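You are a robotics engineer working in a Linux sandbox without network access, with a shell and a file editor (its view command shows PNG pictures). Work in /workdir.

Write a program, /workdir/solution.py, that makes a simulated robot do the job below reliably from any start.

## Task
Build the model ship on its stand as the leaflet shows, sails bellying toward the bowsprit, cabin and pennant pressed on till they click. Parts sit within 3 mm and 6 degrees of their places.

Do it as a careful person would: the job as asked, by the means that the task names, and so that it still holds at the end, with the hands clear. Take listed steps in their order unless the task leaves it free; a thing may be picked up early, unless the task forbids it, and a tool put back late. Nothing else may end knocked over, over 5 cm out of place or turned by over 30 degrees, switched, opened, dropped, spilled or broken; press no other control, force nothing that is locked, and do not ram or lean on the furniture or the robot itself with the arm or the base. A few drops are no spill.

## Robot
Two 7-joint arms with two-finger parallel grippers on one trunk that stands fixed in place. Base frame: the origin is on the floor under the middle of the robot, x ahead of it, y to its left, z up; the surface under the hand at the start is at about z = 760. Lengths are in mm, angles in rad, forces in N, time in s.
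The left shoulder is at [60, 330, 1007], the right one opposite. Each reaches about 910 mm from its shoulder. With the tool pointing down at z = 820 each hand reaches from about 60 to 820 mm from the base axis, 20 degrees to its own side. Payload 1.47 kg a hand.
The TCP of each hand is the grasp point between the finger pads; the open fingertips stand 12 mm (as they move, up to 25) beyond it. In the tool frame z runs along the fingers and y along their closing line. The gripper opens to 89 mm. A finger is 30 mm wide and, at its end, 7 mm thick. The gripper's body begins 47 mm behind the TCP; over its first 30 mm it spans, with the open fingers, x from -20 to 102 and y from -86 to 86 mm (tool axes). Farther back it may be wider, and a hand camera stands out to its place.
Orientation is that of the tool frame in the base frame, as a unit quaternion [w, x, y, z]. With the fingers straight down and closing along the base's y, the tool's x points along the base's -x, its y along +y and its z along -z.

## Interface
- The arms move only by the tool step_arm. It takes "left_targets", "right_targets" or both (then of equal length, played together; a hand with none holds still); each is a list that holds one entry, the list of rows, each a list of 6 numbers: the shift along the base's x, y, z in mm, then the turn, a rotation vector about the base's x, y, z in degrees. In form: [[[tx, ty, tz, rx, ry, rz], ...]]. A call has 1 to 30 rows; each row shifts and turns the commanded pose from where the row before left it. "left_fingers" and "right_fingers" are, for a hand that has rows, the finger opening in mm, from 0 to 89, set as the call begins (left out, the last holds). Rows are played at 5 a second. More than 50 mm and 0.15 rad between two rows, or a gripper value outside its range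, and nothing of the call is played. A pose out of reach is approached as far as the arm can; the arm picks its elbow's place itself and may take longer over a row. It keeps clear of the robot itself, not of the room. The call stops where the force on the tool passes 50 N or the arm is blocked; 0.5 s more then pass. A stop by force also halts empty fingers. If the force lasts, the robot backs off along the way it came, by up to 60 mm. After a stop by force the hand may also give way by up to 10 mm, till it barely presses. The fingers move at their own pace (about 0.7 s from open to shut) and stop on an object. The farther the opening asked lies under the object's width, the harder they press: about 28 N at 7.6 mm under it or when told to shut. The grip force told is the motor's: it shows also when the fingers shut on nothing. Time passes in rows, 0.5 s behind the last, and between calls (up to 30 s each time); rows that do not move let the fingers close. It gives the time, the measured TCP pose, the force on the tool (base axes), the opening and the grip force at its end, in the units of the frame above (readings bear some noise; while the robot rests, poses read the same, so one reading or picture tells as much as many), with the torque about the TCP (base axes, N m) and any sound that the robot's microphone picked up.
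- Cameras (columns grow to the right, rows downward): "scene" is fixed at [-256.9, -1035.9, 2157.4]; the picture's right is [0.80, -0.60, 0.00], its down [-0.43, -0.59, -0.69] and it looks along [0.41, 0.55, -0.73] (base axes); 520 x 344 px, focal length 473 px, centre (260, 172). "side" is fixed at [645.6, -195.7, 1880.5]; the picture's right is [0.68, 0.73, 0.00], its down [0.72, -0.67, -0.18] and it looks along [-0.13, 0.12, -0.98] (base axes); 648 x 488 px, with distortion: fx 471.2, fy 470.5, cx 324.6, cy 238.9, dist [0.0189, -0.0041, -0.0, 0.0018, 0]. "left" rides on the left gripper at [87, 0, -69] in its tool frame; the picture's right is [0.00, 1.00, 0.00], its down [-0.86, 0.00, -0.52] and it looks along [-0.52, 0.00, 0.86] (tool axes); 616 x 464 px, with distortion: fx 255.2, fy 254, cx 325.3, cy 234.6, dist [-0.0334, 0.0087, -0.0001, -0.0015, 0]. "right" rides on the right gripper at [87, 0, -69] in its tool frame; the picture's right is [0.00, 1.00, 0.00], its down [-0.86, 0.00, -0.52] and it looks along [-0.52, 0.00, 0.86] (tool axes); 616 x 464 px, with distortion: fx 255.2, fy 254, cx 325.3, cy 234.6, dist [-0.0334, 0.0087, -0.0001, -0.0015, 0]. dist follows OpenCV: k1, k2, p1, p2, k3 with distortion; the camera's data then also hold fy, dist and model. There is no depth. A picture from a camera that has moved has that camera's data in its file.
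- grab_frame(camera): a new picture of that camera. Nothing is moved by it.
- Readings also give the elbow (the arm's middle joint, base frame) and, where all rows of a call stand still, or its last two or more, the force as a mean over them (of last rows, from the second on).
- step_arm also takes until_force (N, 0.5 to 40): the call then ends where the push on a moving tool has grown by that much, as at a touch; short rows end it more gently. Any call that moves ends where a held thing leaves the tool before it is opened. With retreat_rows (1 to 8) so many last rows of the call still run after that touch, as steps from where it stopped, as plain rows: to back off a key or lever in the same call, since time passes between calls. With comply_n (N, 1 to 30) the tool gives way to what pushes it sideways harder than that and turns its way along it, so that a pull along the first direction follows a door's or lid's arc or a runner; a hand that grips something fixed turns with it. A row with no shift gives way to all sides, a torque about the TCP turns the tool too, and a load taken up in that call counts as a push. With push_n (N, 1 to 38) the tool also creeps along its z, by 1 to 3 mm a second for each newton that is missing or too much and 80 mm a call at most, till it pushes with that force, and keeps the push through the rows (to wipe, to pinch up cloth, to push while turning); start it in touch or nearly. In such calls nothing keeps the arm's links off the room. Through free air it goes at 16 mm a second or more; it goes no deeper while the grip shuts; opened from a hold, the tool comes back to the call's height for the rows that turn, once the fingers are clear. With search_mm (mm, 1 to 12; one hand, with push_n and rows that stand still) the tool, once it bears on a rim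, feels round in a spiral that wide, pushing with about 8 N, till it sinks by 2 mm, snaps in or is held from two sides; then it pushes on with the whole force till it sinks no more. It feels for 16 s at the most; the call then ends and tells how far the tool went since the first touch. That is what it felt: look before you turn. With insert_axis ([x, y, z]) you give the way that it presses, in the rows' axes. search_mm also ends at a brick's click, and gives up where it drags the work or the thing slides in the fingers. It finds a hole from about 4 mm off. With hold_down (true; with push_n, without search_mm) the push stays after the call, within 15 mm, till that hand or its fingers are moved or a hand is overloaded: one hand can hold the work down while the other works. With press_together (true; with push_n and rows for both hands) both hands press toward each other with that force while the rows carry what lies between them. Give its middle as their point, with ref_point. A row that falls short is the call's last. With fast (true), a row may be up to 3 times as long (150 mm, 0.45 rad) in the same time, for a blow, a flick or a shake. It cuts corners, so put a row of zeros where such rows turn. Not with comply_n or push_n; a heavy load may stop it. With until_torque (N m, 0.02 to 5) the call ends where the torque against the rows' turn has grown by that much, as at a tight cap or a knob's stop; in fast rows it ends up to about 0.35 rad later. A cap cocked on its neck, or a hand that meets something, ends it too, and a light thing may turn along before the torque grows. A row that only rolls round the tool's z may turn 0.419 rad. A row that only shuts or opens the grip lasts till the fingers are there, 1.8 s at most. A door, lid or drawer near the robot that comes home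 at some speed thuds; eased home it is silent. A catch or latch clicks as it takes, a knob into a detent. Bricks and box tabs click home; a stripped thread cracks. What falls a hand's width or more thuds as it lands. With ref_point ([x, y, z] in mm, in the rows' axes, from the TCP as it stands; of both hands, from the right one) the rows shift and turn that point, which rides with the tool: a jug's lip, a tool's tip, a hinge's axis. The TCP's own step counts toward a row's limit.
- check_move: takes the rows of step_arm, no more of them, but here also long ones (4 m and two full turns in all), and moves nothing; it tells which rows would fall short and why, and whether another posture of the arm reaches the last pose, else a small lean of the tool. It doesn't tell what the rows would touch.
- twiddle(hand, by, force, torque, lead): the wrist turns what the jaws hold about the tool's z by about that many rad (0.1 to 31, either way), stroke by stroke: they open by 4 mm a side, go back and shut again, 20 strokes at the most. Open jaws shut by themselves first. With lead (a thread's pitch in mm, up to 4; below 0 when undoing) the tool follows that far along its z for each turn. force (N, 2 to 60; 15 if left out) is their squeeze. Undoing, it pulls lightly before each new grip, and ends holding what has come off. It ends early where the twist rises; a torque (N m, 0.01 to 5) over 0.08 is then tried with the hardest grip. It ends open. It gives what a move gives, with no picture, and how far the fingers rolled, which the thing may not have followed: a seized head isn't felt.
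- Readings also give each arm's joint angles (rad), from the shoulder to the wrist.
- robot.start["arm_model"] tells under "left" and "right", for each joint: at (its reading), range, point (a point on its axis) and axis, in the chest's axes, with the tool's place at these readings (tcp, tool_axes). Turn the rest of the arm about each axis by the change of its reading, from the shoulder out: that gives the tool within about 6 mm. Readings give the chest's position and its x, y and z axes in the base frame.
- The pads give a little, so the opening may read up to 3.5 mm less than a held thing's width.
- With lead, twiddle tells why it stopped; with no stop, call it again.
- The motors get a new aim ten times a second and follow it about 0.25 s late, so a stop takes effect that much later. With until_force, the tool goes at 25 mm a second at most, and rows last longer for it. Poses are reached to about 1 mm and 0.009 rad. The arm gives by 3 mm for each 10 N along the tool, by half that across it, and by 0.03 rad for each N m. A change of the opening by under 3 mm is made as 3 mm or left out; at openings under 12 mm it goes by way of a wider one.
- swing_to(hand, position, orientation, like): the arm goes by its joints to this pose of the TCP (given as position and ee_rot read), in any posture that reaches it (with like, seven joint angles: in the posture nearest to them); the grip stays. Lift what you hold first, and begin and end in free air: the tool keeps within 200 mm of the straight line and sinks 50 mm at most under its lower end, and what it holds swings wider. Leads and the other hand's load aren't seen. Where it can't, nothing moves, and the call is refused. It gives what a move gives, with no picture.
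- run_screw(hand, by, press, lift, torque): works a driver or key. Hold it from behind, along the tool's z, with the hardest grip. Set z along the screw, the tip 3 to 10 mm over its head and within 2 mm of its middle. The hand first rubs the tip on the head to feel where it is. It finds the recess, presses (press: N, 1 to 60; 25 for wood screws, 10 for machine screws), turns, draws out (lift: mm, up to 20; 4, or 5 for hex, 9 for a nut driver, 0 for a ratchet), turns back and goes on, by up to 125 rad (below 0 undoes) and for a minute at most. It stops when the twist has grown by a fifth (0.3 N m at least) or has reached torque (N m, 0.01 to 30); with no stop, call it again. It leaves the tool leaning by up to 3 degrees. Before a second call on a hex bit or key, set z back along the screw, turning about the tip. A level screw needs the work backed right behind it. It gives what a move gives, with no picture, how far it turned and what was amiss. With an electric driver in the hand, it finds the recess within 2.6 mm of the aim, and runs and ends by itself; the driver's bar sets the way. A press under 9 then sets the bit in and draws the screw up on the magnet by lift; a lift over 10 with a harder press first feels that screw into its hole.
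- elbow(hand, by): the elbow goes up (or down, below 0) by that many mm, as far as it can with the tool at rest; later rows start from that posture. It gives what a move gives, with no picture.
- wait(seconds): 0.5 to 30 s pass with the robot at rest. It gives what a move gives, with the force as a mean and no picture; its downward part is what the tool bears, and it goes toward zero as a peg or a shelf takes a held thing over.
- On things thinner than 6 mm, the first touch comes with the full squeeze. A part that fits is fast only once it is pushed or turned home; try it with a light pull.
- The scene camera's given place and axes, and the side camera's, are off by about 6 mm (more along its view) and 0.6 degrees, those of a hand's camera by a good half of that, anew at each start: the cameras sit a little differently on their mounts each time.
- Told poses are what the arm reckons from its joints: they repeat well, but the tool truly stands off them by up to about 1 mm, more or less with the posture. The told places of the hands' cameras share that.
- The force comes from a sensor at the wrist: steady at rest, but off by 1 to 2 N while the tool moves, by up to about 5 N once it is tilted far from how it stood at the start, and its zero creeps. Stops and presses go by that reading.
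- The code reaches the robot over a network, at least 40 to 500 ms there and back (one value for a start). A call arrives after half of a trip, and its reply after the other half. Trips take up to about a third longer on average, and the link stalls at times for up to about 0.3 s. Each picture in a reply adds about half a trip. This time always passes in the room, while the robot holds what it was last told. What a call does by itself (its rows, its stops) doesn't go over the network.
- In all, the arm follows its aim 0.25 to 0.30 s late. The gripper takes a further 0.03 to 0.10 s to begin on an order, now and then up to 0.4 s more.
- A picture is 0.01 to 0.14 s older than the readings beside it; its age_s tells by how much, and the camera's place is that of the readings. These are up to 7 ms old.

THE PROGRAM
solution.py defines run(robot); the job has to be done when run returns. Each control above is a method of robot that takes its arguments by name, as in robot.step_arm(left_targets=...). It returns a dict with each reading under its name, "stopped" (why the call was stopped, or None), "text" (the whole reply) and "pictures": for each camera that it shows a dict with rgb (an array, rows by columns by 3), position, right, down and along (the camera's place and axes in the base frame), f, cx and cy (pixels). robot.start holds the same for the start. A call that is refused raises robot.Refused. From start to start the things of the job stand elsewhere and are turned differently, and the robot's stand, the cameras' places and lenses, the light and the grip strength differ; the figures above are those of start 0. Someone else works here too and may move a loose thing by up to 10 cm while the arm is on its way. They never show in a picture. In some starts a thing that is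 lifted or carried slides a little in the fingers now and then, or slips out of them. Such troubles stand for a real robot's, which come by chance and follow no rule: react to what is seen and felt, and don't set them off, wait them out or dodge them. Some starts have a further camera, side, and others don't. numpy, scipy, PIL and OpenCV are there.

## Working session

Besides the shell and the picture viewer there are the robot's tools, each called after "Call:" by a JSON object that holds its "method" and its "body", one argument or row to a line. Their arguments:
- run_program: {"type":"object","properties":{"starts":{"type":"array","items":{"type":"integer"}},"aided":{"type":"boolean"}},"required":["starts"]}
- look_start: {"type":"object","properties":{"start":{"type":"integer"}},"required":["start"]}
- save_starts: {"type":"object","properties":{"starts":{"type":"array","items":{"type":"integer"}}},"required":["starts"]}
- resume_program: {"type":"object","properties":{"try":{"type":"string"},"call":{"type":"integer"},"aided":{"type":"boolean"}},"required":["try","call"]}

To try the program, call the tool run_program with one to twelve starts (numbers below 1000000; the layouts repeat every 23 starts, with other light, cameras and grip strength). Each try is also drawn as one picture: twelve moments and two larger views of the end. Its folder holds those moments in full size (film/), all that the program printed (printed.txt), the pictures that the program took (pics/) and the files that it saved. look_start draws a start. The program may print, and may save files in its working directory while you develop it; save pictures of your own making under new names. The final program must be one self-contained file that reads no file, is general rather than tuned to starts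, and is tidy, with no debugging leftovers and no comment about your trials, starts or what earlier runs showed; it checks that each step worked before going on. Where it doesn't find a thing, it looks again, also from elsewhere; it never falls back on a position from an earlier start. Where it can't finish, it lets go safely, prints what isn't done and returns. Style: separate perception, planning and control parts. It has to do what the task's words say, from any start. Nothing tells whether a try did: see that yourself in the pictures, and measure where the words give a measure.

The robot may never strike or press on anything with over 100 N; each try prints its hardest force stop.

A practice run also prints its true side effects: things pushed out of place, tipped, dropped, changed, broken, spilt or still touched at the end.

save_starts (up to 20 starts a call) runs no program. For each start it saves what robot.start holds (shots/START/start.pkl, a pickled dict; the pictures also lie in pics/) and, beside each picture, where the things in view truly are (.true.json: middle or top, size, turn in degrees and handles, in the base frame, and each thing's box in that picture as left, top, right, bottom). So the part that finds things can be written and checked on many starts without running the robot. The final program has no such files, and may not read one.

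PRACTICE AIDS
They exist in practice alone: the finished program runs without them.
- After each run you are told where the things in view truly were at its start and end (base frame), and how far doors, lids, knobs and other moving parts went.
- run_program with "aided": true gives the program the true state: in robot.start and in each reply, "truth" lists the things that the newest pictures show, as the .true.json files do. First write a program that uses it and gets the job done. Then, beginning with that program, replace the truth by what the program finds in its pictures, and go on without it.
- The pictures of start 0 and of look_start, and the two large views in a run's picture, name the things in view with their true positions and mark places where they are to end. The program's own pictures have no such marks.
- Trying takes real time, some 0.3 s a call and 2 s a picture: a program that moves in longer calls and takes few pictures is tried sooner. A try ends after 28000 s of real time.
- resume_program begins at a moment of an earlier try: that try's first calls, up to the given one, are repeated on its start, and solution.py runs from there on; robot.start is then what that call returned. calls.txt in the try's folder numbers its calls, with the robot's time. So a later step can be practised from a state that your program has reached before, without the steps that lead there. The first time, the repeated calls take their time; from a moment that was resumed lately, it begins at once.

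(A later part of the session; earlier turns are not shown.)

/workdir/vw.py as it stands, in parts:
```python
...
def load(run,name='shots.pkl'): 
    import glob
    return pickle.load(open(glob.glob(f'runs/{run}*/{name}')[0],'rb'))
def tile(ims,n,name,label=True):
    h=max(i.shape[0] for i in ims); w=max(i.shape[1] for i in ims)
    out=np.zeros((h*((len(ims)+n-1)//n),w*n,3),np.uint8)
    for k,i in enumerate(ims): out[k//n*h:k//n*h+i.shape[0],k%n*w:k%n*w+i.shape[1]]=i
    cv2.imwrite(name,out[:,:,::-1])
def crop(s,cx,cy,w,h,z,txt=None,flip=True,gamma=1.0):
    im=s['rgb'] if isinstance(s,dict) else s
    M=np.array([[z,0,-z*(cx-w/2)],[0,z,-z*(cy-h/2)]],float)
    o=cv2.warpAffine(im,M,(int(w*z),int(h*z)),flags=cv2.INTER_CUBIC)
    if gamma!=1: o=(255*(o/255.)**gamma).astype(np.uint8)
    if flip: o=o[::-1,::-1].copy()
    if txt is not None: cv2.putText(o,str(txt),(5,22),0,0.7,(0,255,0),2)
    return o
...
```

View /workdir/v/a.png

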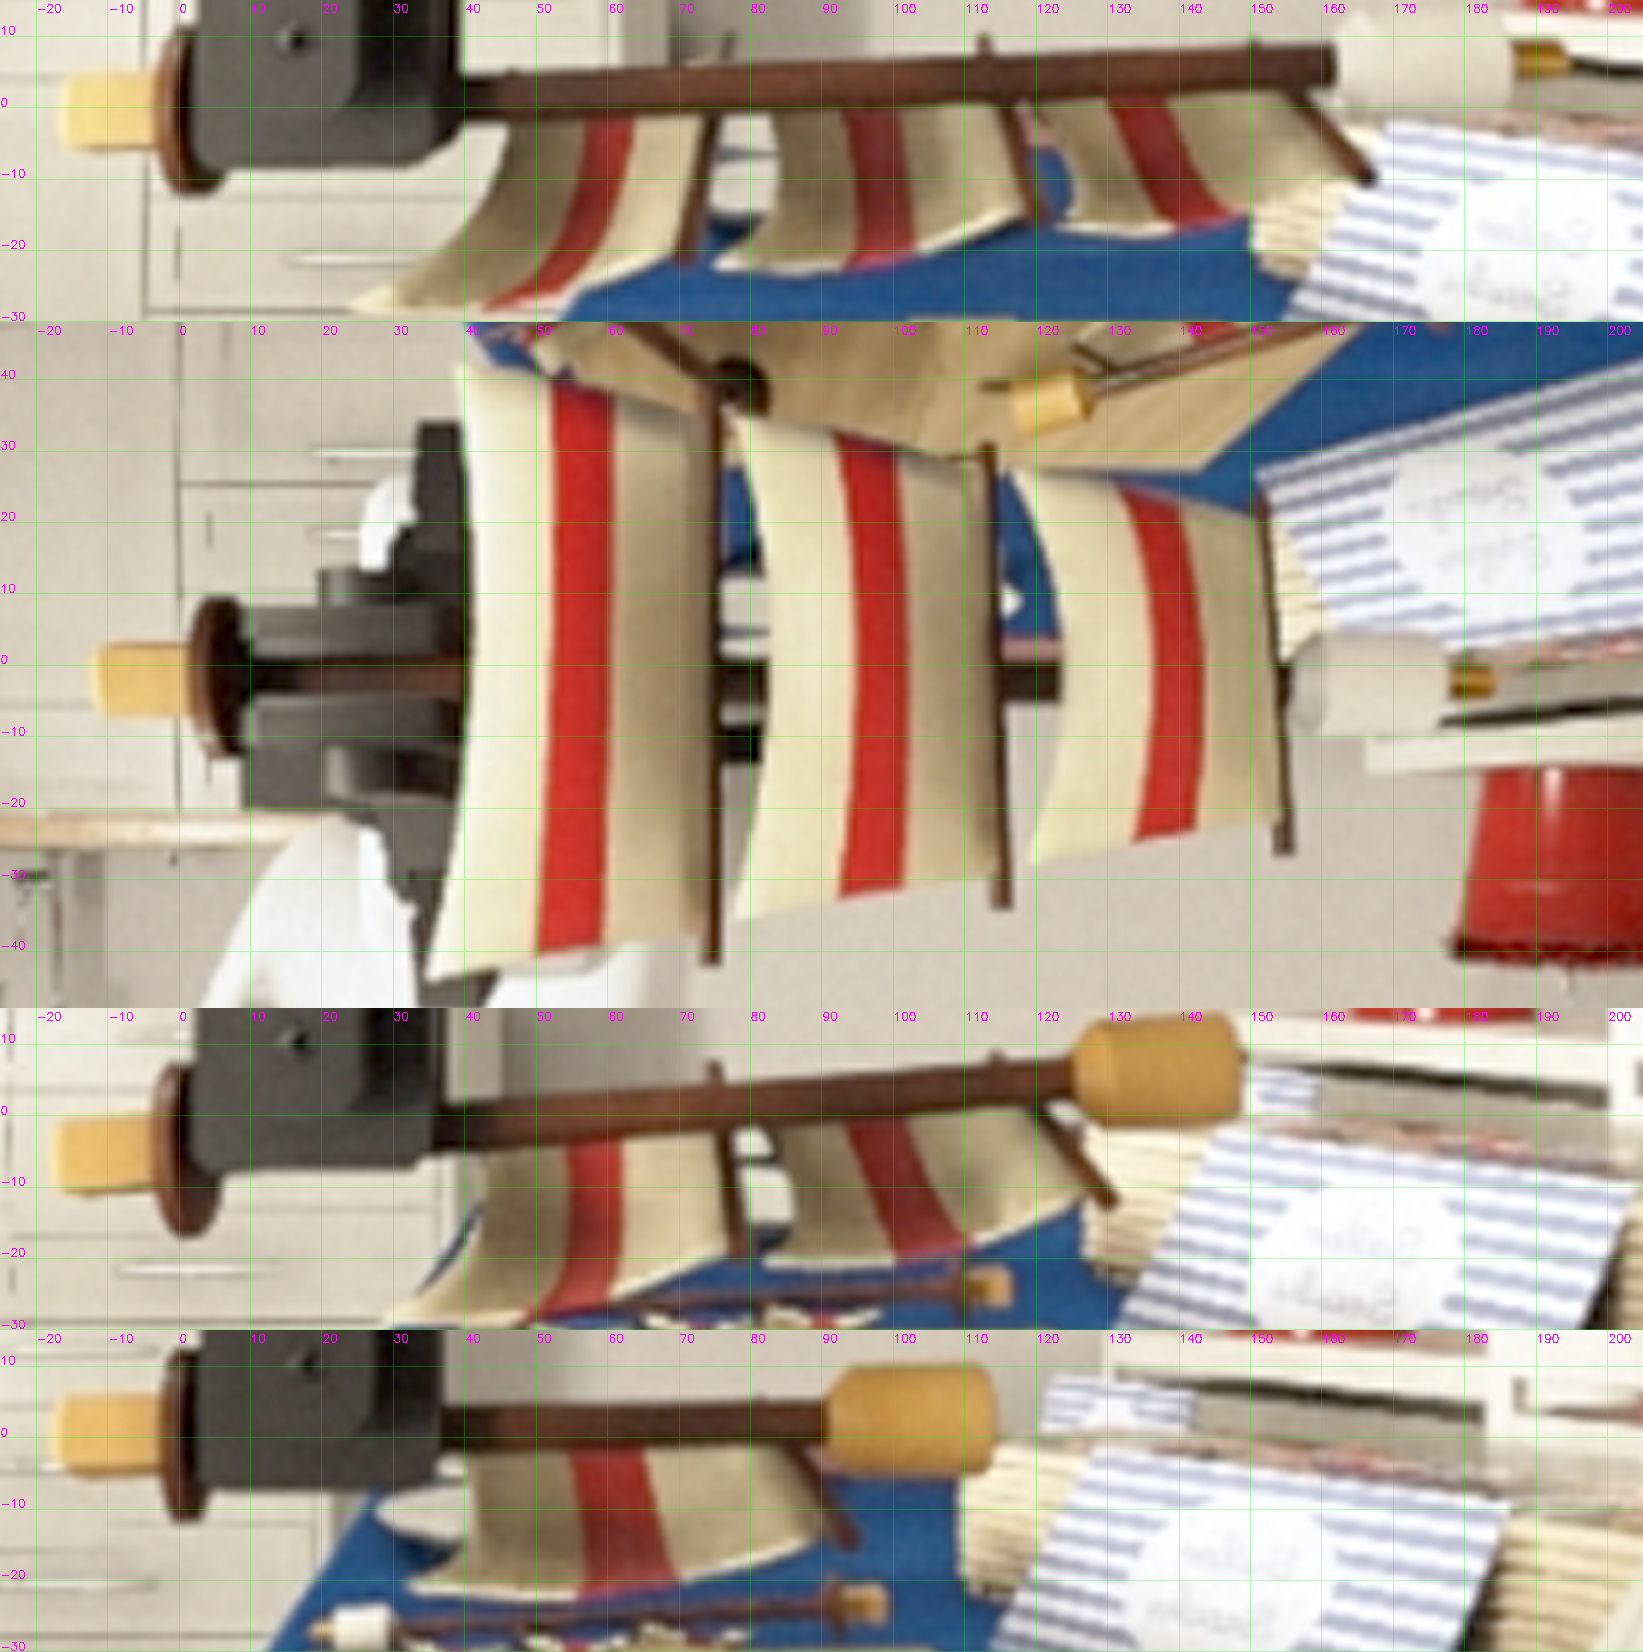

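View /workdir/v/b.png

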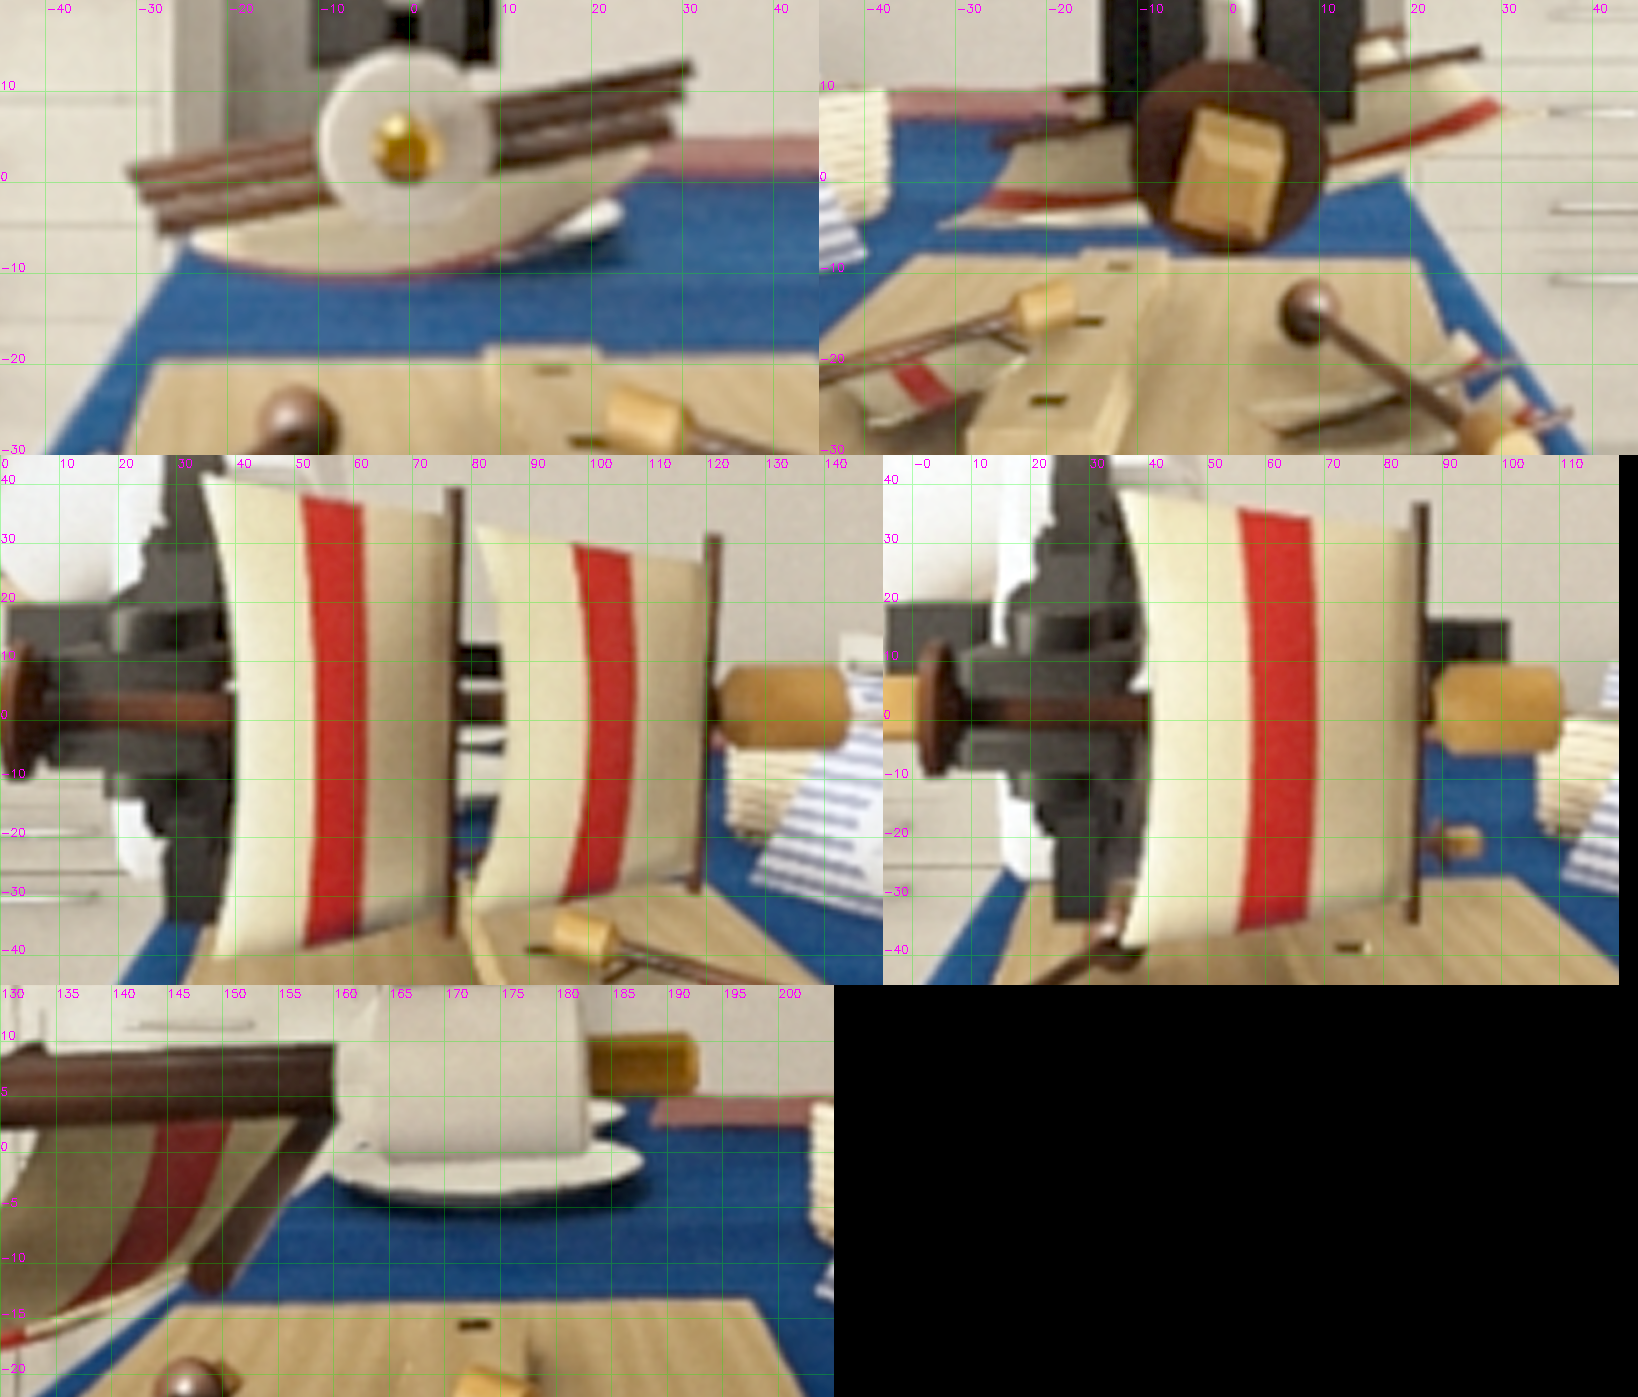

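```bash
cd /workdir && ls -la && cat kin.py && cat dev_base.py
```

```text
total 72
drwxr-xr-x  7 agent agent 4096 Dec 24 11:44 .
drwxr-xr-x 22 root  root  4096 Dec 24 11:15 ..
-rw-r--r--  1 agent agent 2312 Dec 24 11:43 calib_sift.py
-rw-r--r--  1 agent agent 3242 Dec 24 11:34 dev_base.py
-rw-r--r--  1 agent agent 2358 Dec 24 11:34 kin.py
-rw-r--r--  1 agent agent  767 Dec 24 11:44 m1.py
-rw-r--r--  1 agent agent  293 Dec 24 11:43 mount0.pkl
drwxr-xr-x  2 agent agent 4096 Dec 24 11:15 pics
drwxr-xr-x  9 agent agent 4096 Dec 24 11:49 runs
drwxr-xr-x 25 agent agent 4096 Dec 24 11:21 shots
-rw-r--r--  1 agent agent 8666 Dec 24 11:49 solution.py
drwxr-xr-x  3 agent agent 4096 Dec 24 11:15 start0
-rw-r--r--  1 agent agent  745 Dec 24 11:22 truth.py
drwxr-xr-x  2 agent agent 4096 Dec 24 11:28 v
-rw-r--r--  1 agent agent 2587 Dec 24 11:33 vw.py
import numpy as np
from scipy.spatial.transform import Rotation as Rot
def skew(a): return np.array([[0,-a[2],a[1]],[a[2],0,-a[0]],[-a[1],a[0],0]])
class Kin:
    def __init__(s,start,h):
        m=start['arm_model'][h]; c=np.array(start['chest position']); A=np.array(start['chest axes']).T
        s.at=np.array(m['at']); s.lo,s.hi=np.array(m['range']).T
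        s.pt=np.array(m['point'])@A.T+c; s.ax=np.array(m['axis'])@A.T; s.ax/=np.linalg.norm(s.ax,axis=1)[:,None]
        s.tcp=A@np.array(m['tcp'])+c; s.R=A@np.array(m['tool_axes']).T
        s.K=[skew(a) for a in s.ax]; s.K2=[k@k for k in s.K]; s.sign=np.sign(s.ax[0][2])
    def fk(s,q):
        q=np.atleast_2d(q); n=len(q); R=np.tile(np.eye(3),(n,1,1)); t=np.zeros((n,3)); P=np.empty((n,7,3));A=np.empty((n,7,3))
        d=q-s.at; sn=np.sin(d); cs=1-np.cos(d)
        for i in range(7):
            P[:,i]=R@s.pt[i]+t; A[:,i]=R@s.ax[i]
            R=R@(np.eye(3)+sn[:,i,None,None]*s.K[i]+cs[:,i,None,None]*s.K2[i]); t=P[:,i]-R@s.pt[i]
        return R@s.tcp+t,R@s.R,P,A
    def solve(s,p,R,q,iters=40,pull=0.15):
        q=np.array(q,float); lo,hi=s.lo+0.12,s.hi-0.12; lo[3]=0.55
        for it in range(iters):
            t,Rq,P,A=s.fk(q)
            e=np.c_[(p-t)/300,Rot.from_matrix(R@Rq.transpose(0,2,1)).as_rotvec()]
            J=np.concatenate([np.cross(A,t[:,None]-P)/300,A],2).transpose(0,2,1)
            Jp=J.transpose(0,2,1)@np.linalg.inv(J@J.transpose(0,2,1)+np.eye(6)*(0.003 if it<iters-8 else 1e-4))
            g=-s.grad(q)*(pull if it<iters-8 else 0)
            dq=(Jp@(e-(J@g[...,None])[...,0])[...,None])[...,0]+g
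            dq*=np.minimum(1,0.5/(abs(dq).max(1,keepdims=True)+1e-9)); q=np.clip(q+dq,lo,hi)
        t,Rq,P,A=s.fk(q)
        ok=(np.linalg.norm(p-t,axis=1)<1)&(Rot.from_matrix(R@Rq.transpose(0,2,1)).magnitude()<0.01)
        return q,ok
    W=np.array([0.3,0.1,1,0,0.1,0,0])
    def over(s,q): return np.maximum(q-(s.hi-0.6),0)+np.minimum(q-(s.lo+0.6),0)
    def grad(s,q): return s.W*q+8*s.over(q)
    def cost(s,q): return (s.W*q*q+8*s.over(q)**2).sum(-1)
    def ik(s,p,R):
        az=np.arctan2(p[1]-s.pt[0][1],p[0]-s.pt[0][0])*s.sign
        seeds=np.array([[az,0.3,0,1.5,a,b,c] for a,b in((0,1.2),(1.3,1.2),(-1.3,1.2),(0,-0.6)) for c in(-2.4,-0.8,0.8,2.4)])
        q,ok=s.solve(np.array(p,float),R,seeds); q=q[ok]
        return q[np.argsort(s.cost(q))]
import numpy as np, pickle, cv2
from scipy.spatial.transform import Rotation as Rot
def q2R(q): return Rot.from_quat([q[1],q[2],q[3],q[0]]).as_matrix()
def R2q(R):
    q=Rot.from_matrix(R).as_quat(); return [float(q[3]),float(q[0]),float(q[1]),float(q[2])]
def rot(axis,deg):
    a=np.array(axis,float); return Rot.from_rotvec(a/np.linalg.norm(a)*np.radians(deg)).as_matrix()
DOWN=np.diag([-1.,1,-1])
X,Y,Z=np.eye(3)
CAM=np.array([87.,0,-69]); CAMA=np.array([-0.517,0,0.856])
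class Dev:
    def __init__(s,robot):
        s.r=robot; s.last=dict(robot.start); s.shots=[]
    def upd(s,r):
        s.last.update(r); return r
    def pose(s,h): return np.array(s.last[h+'_position'],float), q2R(s.last[h+'_ee_rot'])
    def rows(s,h,p,R,step=45,ang=8):
        p0,R0=s.pose(h); d=np.array(p)-p0; rv=np.degrees(Rot.from_matrix(R@R0.T).as_rotvec())
        n=int(max(1,np.ceil(np.linalg.norm(d)/step),np.ceil(np.linalg.norm(rv)/ang)))
        return [[float(x) for x in np.r_[d,rv]/n]]*n
    def move(s,h,p,R,fingers=None,step=45,ang=8,**kw):
        rows=s.rows(h,p,R,step,ang)
        while rows:
            a={h+'_targets':[rows[:30]]}; rows=rows[30:]
            if fingers is not None: a[h+'_fingers']=fingers
            r=s.upd(s.r.step_arm(**a,**kw))
        p1,R1=s.pose(h)
        print('move',h,np.round(p,1),'err',np.round(p1-p,1),np.round(np.degrees(Rot.from_matrix(R1@R.T).as_rotvec()),1),r['stopped'],'F',r.get(h+'_force'),'w',r.get(h+'_gripper_width'),'J',r.get(h+'_joint angles'),list(r.get('pictures',{})),'t',r['time'])
        return r
    def shot(s,h,tag=''):
        r=s.r.grab_frame(camera=h); pic=dict(r['pictures'][h]); pic['tag']=tag; pic['cam']=h
        for a in('left','right'): pic[a+'_pose']=s.pose(a); pic[a+'_w']=s.last[a+'_gripper_width']
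        pic['truth']=r.get('truth')
        s.shots.append(pic); return pic
    def save(s,name='shots.pkl'): pickle.dump(s.shots,open(name,'wb'))
def look_pose(target,dist,az,el):
    """camera at dist from target, looking along azimuth az, el degrees under the horizon"""
    R=rot(Z,az)@rot(Y,el-58.9)@DOWN
    a=R@CAMA; c=np.array(target)-a*dist
    return c-R@CAM,R
class Dev2(Dev):
    def __init__(s,robot):
        super().__init__(robot); s.K={h:Kin(robot.start,h) for h in('left','right')}
    def swing(s,h,p,R):
        qs=s.K[h].ik(p,R)
        if not len(qs): print('NO IK',h,p); return None
        q0=np.array(s.last[h+'_joint angles']); q=qs[np.argmin(s.K[h].cost(qs)+0.03*((qs-q0)**2).sum(1))]
        try: r=s.upd(s.r.swing_to(hand=h,position=list(map(float,p)),orientation=R2q(R),like=list(map(float,q))))
        except s.r.Refused as e: print('REFUSED',h,p,e); return None
        print('swing',h,np.round(p,1),'err',np.round(s.pose(h)[0]-p,1),r['stopped'],'want',q.round(2),'got',r[h+'_joint angles'],'t',r['time']); return r
    def grip(s,h,w):
        r=s.upd(s.r.step_arm(**{h+'_targets':[[[0]*6]],h+'_fingers':w})); print('grip',h,w,r[h+'_gripper_width'],r[h+'_gripper_force'],r[h+'_force'],r['stopped']); return r
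    def feel(s,h,tag=''):
        r=s.upd(s.r.wait(seconds=0.6)); print('feel',tag,r[h+'_position'],r[h+'_mean force'],r[h+'_wrist_torque'],r[h+'_gripper_width'],[v for k,v in r.items() if 'sound' in k or 'hear' in k]); return r
```

```bash
cd /workdir && cat vw.py truth.py m1.py && ls runs 2>/dev/null; ls -d */ ; cat calib_sift.py | head -60
```

```text
import pickle,cv2,numpy as np
def load(run,name='shots.pkl'): 
    import glob
    return pickle.load(open(glob.glob(f'runs/{run}*/{name}')[0],'rb'))
def tile(ims,n,name,label=True):
    h=max(i.shape[0] for i in ims); w=max(i.shape[1] for i in ims)
    out=np.zeros((h*((len(ims)+n-1)//n),w*n,3),np.uint8)
    for k,i in enumerate(ims): out[k//n*h:k//n*h+i.shape[0],k%n*w:k%n*w+i.shape[1]]=i
    cv2.imwrite(name,out[:,:,::-1])
def crop(s,cx,cy,w,h,z,txt=None,flip=True,gamma=1.0):
    im=s['rgb'] if isinstance(s,dict) else s
    M=np.array([[z,0,-z*(cx-w/2)],[0,z,-z*(cy-h/2)]],float)
    o=cv2.warpAffine(im,M,(int(w*z),int(h*z)),flags=cv2.INTER_CUBIC)
    if gamma!=1: o=(255*(o/255.)**gamma).astype(np.uint8)
    if flip: o=o[::-1,::-1].copy()
    if txt is not None: cv2.putText(o,str(txt),(5,22),0,0.7,(0,255,0),2)
    return o
def proj(p,P):
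    d=np.atleast_2d(P)-p['position']; z=d@p['along']; x=d@p['right']/z; y=d@p['down']/z
    if 'dist' in p:
        k1,k2,p1,p2,k3=p['dist']; r2=x*x+y*y; f=1+r2*(k1+r2*(k2+r2*k3))
        x,y=x*f+2*p1*x*y+p2*(r2+2*x*x),y*f+p1*(r2+2*y*y)+2*p2*x*y
    return np.c_[p['cx']+p['f']*x,p['cy']+p.get('fy',p['f'])*y]
def ortho(p,x0,x1,y0,y1,z,res=1.0):
    xs=np.arange(x1,x0,-res); ys=np.arange(y1,y0,-res)
    Y,X=np.meshgrid(ys,xs); uv=proj(p,np.c_[X.ravel(),Y.ravel(),np.full(X.size,z)]).astype(np.float32)
    return cv2.remap(p['rgb'],uv[:,0].reshape(X.shape),uv[:,1].reshape(X.shape),cv2.INTER_CUBIC)
def plane(p,o,u,v,ur,vr,res,grid=None,gamma=1.0):
    """rectify picture onto the plane o+a*u+b*v; a to the right, b upward"""
    a=np.arange(ur[0],ur[1],res); b=np.arange(vr[1],vr[0],-res); A,B=np.meshgrid(a,b)
    uv=proj(p,np.array(o)+A.reshape(-1,1)*np.array(u)+B.reshape(-1,1)*np.array(v)).astype(np.float32)
    im=cv2.remap(p['rgb'],uv[:,0].reshape(A.shape),uv[:,1].reshape(A.shape),cv2.INTER_CUBIC)
    if gamma!=1: im=(255*(im/255.)**gamma).astype(np.uint8)
    if grid:
        ov=im.copy()
        for g in np.arange(np.ceil(ur[0]/grid)*grid,ur[1],grid):
            x=int(round((g-ur[0])/res)); cv2.line(ov,(x,0),(x,im.shape[0]),(0,255,0),1)
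        for g in np.arange(np.ceil(vr[0]/grid)*grid,vr[1],grid):
            y=int(round((vr[1]-g)/res)); cv2.line(ov,(0,y),(im.shape[1],y),(0,255,0),1)
        im=cv2.addWeighted(im,0.7,ov,0.3,0)
        for g in np.arange(np.ceil(ur[0]/grid)*grid,ur[1],grid): cv2.putText(im,'%g'%g,(int((g-ur[0])/res)+1,12),0,0.38,(255,0,255),1)
        for g in np.arange(np.ceil(vr[0]/grid)*grid,vr[1],grid): cv2.putText(im,'%g'%g,(0,int((vr[1]-g)/res)-1),0,0.38,(255,0,255),1)
    return im
import json,glob,pickle,numpy as np
def truth(s):
    out={}
    for f in sorted(glob.glob(f'shots/{s}/pics/*.true.json')):
        for t in json.load(open(f))['things']:
            n=t['name']
            if n=='ship parts board': n='board'+('A' if t['size'][2]<26 else 'B')
            out[n]=t
    return out
if __name__=='__main__':
  for s in range(23):
    T=truth(s)
    d=pickle.load(open(f'shots/{s}/start.pkl','rb'))
    print('---',s,list(d['pictures']),d['left_position'],d['right_position'],d['chest position'])
    for n in sorted(T):
        t=T[n]; print('   %-14s'%n,t['centre'],t['size'],t['yaw'],t['tilt'],t['foot_top_z'], {k:v for k,v in t.items() if k not in('name','centre','size','yaw','tilt','foot_top_z','box')} or '')
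from vw import *
from calib_sift import corrected
X=pickle.load(open('mount0.pkl','rb'))
S=[corrected(s,X[s['cam']]) for s in load('004')]
T=[corrected(s,X[s['cam']]) for s in load('007')]
def ax(yaw): a=np.radians(yaw); return np.array([np.cos(a),np.sin(a),0]),np.array([-np.sin(a),np.cos(a),0]),np.array([0,0,1.])
def stack(ims,name):
    w=max(i.shape[1] for i in ims); cv2.imwrite(name,np.vstack([np.pad(i,((0,0),(0,w-i.shape[1]),(0,0))) for i in ims])[:,:,::-1])
from calib_sift import norm_pts
def ray(s,u,v):
    r=np.c_[s['right'],s['down'],s['along']]@norm_pts(s,[(u,v)])[0]; return s['position'],r/np.linalg.norm(r)
def tri(rs):
    A=sum(np.eye(3)-np.outer(r,r) for o,r in rs); b=sum((np.eye(3)-np.outer(r,r))@o for o,r in rs); return np.linalg.solve(A,b)
003_start0
004_start0
005_start0
006_start0
007_start0
008_start0
009_start0
pics/
runs/
shots/
start0/
v/
from vw import *
from scipy.optimize import least_squares
from scipy.spatial.transform import Rotation as Rot
def norm_pts(s,uv):
    K=np.array([[s['f'],0,s['cx']],[0,s['fy'],s['cy']],[0,0,1]])
    return np.c_[cv2.undistortPointsIter(np.array(uv,float).reshape(-1,1,2),K,np.array(s['dist']),None,None,(3,30,1e-9)).reshape(-1,2),np.ones(len(uv))]
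def cam(s,x):
    R=np.c_[s['right'],s['down'],s['along']]
    return s['position']+R@x[:3], R@Rot.from_rotvec(x[3:]/100).as_matrix()
def corrected(s,x):
    p,R=cam(s,x); s=dict(s); s.update(position=p,right=R[:,0],down=R[:,1],along=R[:,2]); return s
def calib(S):
    sift=cv2.SIFT_create(3000,contrastThreshold=0.02); F=[]
    for s in S:
        g=cv2.cvtColor(s['rgb'],cv2.COLOR_RGB2GRAY); m=np.full(g.shape,255,np.uint8); m[385:]=0; m[262:,:245]=0; m[262:,412:]=0
        k,d=sift.detectAndCompute(g,m); F.append((norm_pts(s,[np.array(p.pt)-0.25 for p in k]),d))
    bf=cv2.BFMatcher(); P=[]
    for i in range(len(S)):
        for j in range(i):
            if np.linalg.norm(S[i]['position']-S[j]['position'])<25: continue
            ms=[m for m,n in bf.knnMatch(F[i][1],F[j][1],k=2) if m.distance<0.65*n.distance]
            if len(ms)>8: P.append((i,j,F[i][0][[m.queryIdx for m in ms]],F[j][0][[m.trainIdx for m in ms]]))
    def res(x):
        C=[cam(s,x[:6]) for s in S]; out=[]
        for i,j,a,b in P:
            t=C[j][0]-C[i][0]; a=a@C[i][1].T; b=b@C[j][1].T
            na=np.cross(t,b); nb=np.cross(t,a); out.append(255*(a*na).sum(1)/np.sqrt((na**2).sum(1)+(nb**2).sum(1)))
        return np.concatenate(out)
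    x=np.zeros(6)
    for th in(5,2.5,1.2,0.8):
        r=res(x); k=0; Q=[]
        for i,j,a,b in P:
            g=abs(r[k:k+len(a)])<th; k+=len(a)
            if g.sum()>8 and g.mean()>0.5: Q.append((i,j,a[g],b[g]))
        P=Q; o=least_squares(res,x,loss='cauchy',f_scale=th/3); x=o.x
    print(len(P),'sd',np.sqrt(np.diag(np.linalg.inv(o.jac.T@o.jac))).round(2))
    r=res(x); print(len(r),'med',np.median(abs(r)),'before',np.median(abs(res(x*0))),x.round(2)); return x
if __name__=='__main__':
    S=load('004'); X={}
    for h in('left','right'): X[h]=calib([s for s in S if s['cam']==h]+([s for s in load('003')] if h=='left' else []))
    calib([s for s in S if s['cam']=='left'])
    pickle.dump(X,open('mount0.pkl','wb'))
```

View /workdir/start0/pics/000_side.png

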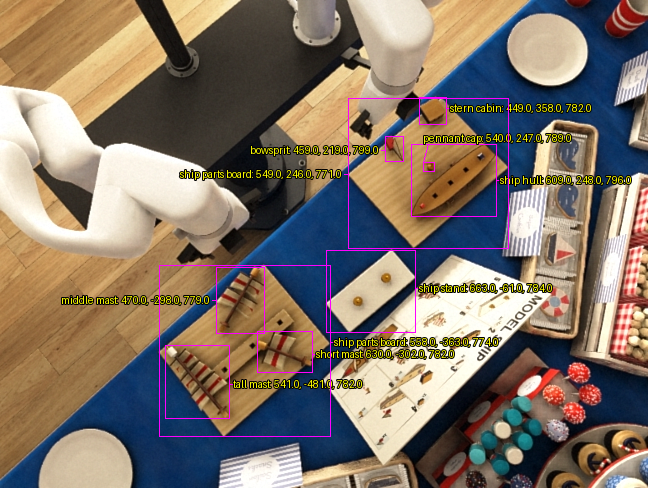

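```bash
cd /workdir && python3 -c "
from vw import *
S=load('003'); print(len(S),[ (s['tag'],s['cam']) for s in S])
S4=load('004'); print([ (i,s['tag'],s['cam'][0]) for i,s in enumerate(S4)])
tile([crop(s,308,232,616,464,1.0) for s in [S4[0],S4[5],S4[18],S4[29],S4[33],S4[37]]],3,'v/a.png')
"; ls v | head -80
```

```text
9 [('leaf', 'left'), ('leaf', 'left'), ('leaf', 'left'), ('leaf', 'left'), ('leaf', 'left'), ('leaf', 'left'), ('leaf', 'left'), ('leaf', 'left'), ('leaf', 'left')]
[(0, 'stand', 'l'), (1, 'stand', 'l'), (2, 'stand', 'l'), (3, 'stand', 'l'), (4, 'hull', 'l'), (5, 'hull', 'l'), (6, 'hull', 'l'), (7, 'hull', 'l'), (8, 'hull', 'l'), (9, 'bow', 'l'), (10, 'bow', 'l'), (11, 'bow', 'l'), (12, 'stern', 'l'), (13, 'stern', 'l'), (14, 'stern', 'l'), (15, 'pennant', 'l'), (16, 'pennant', 'l'), (17, 'pennant', 'l'), (18, 'bowsprit', 'l'), (19, 'bowsprit', 'l'), (20, 'bowsprit', 'l'), (21, 'bowsprit', 'l'), (22, 'cabin', 'l'), (23, 'cabin', 'l'), (24, 'cabin', 'l'), (25, 'cabin', 'l'), (26, 'cabin', 'l'), (27, 'boardB', 'r'), (28, 'short', 'r'), (29, 'short', 'r'), (30, 'short', 'r'), (31, 'short', 'r'), (32, 'middle', 'r'), (33, 'middle', 'r'), (34, 'middle', 'r'), (35, 'middle', 'r'), (36, 'middle', 'r'), (37, 'tall', 'r'), (38, 'tall', 'r'), (39, 'tall', 'r'), (40, 'tall', 'r'), (41, 'tall', 'r')]
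a.png
b.png
leaf0.png
leaf1.png
leaf2.png
leaf3.png
leaf4.png
leaf5.png
leaf6.png
leaf7.png
leaf8.png
leafall.png
s0_left.png
s0_right.png
s0_scene.png
s0_side.png
scenes0.png
scenes1.png
```

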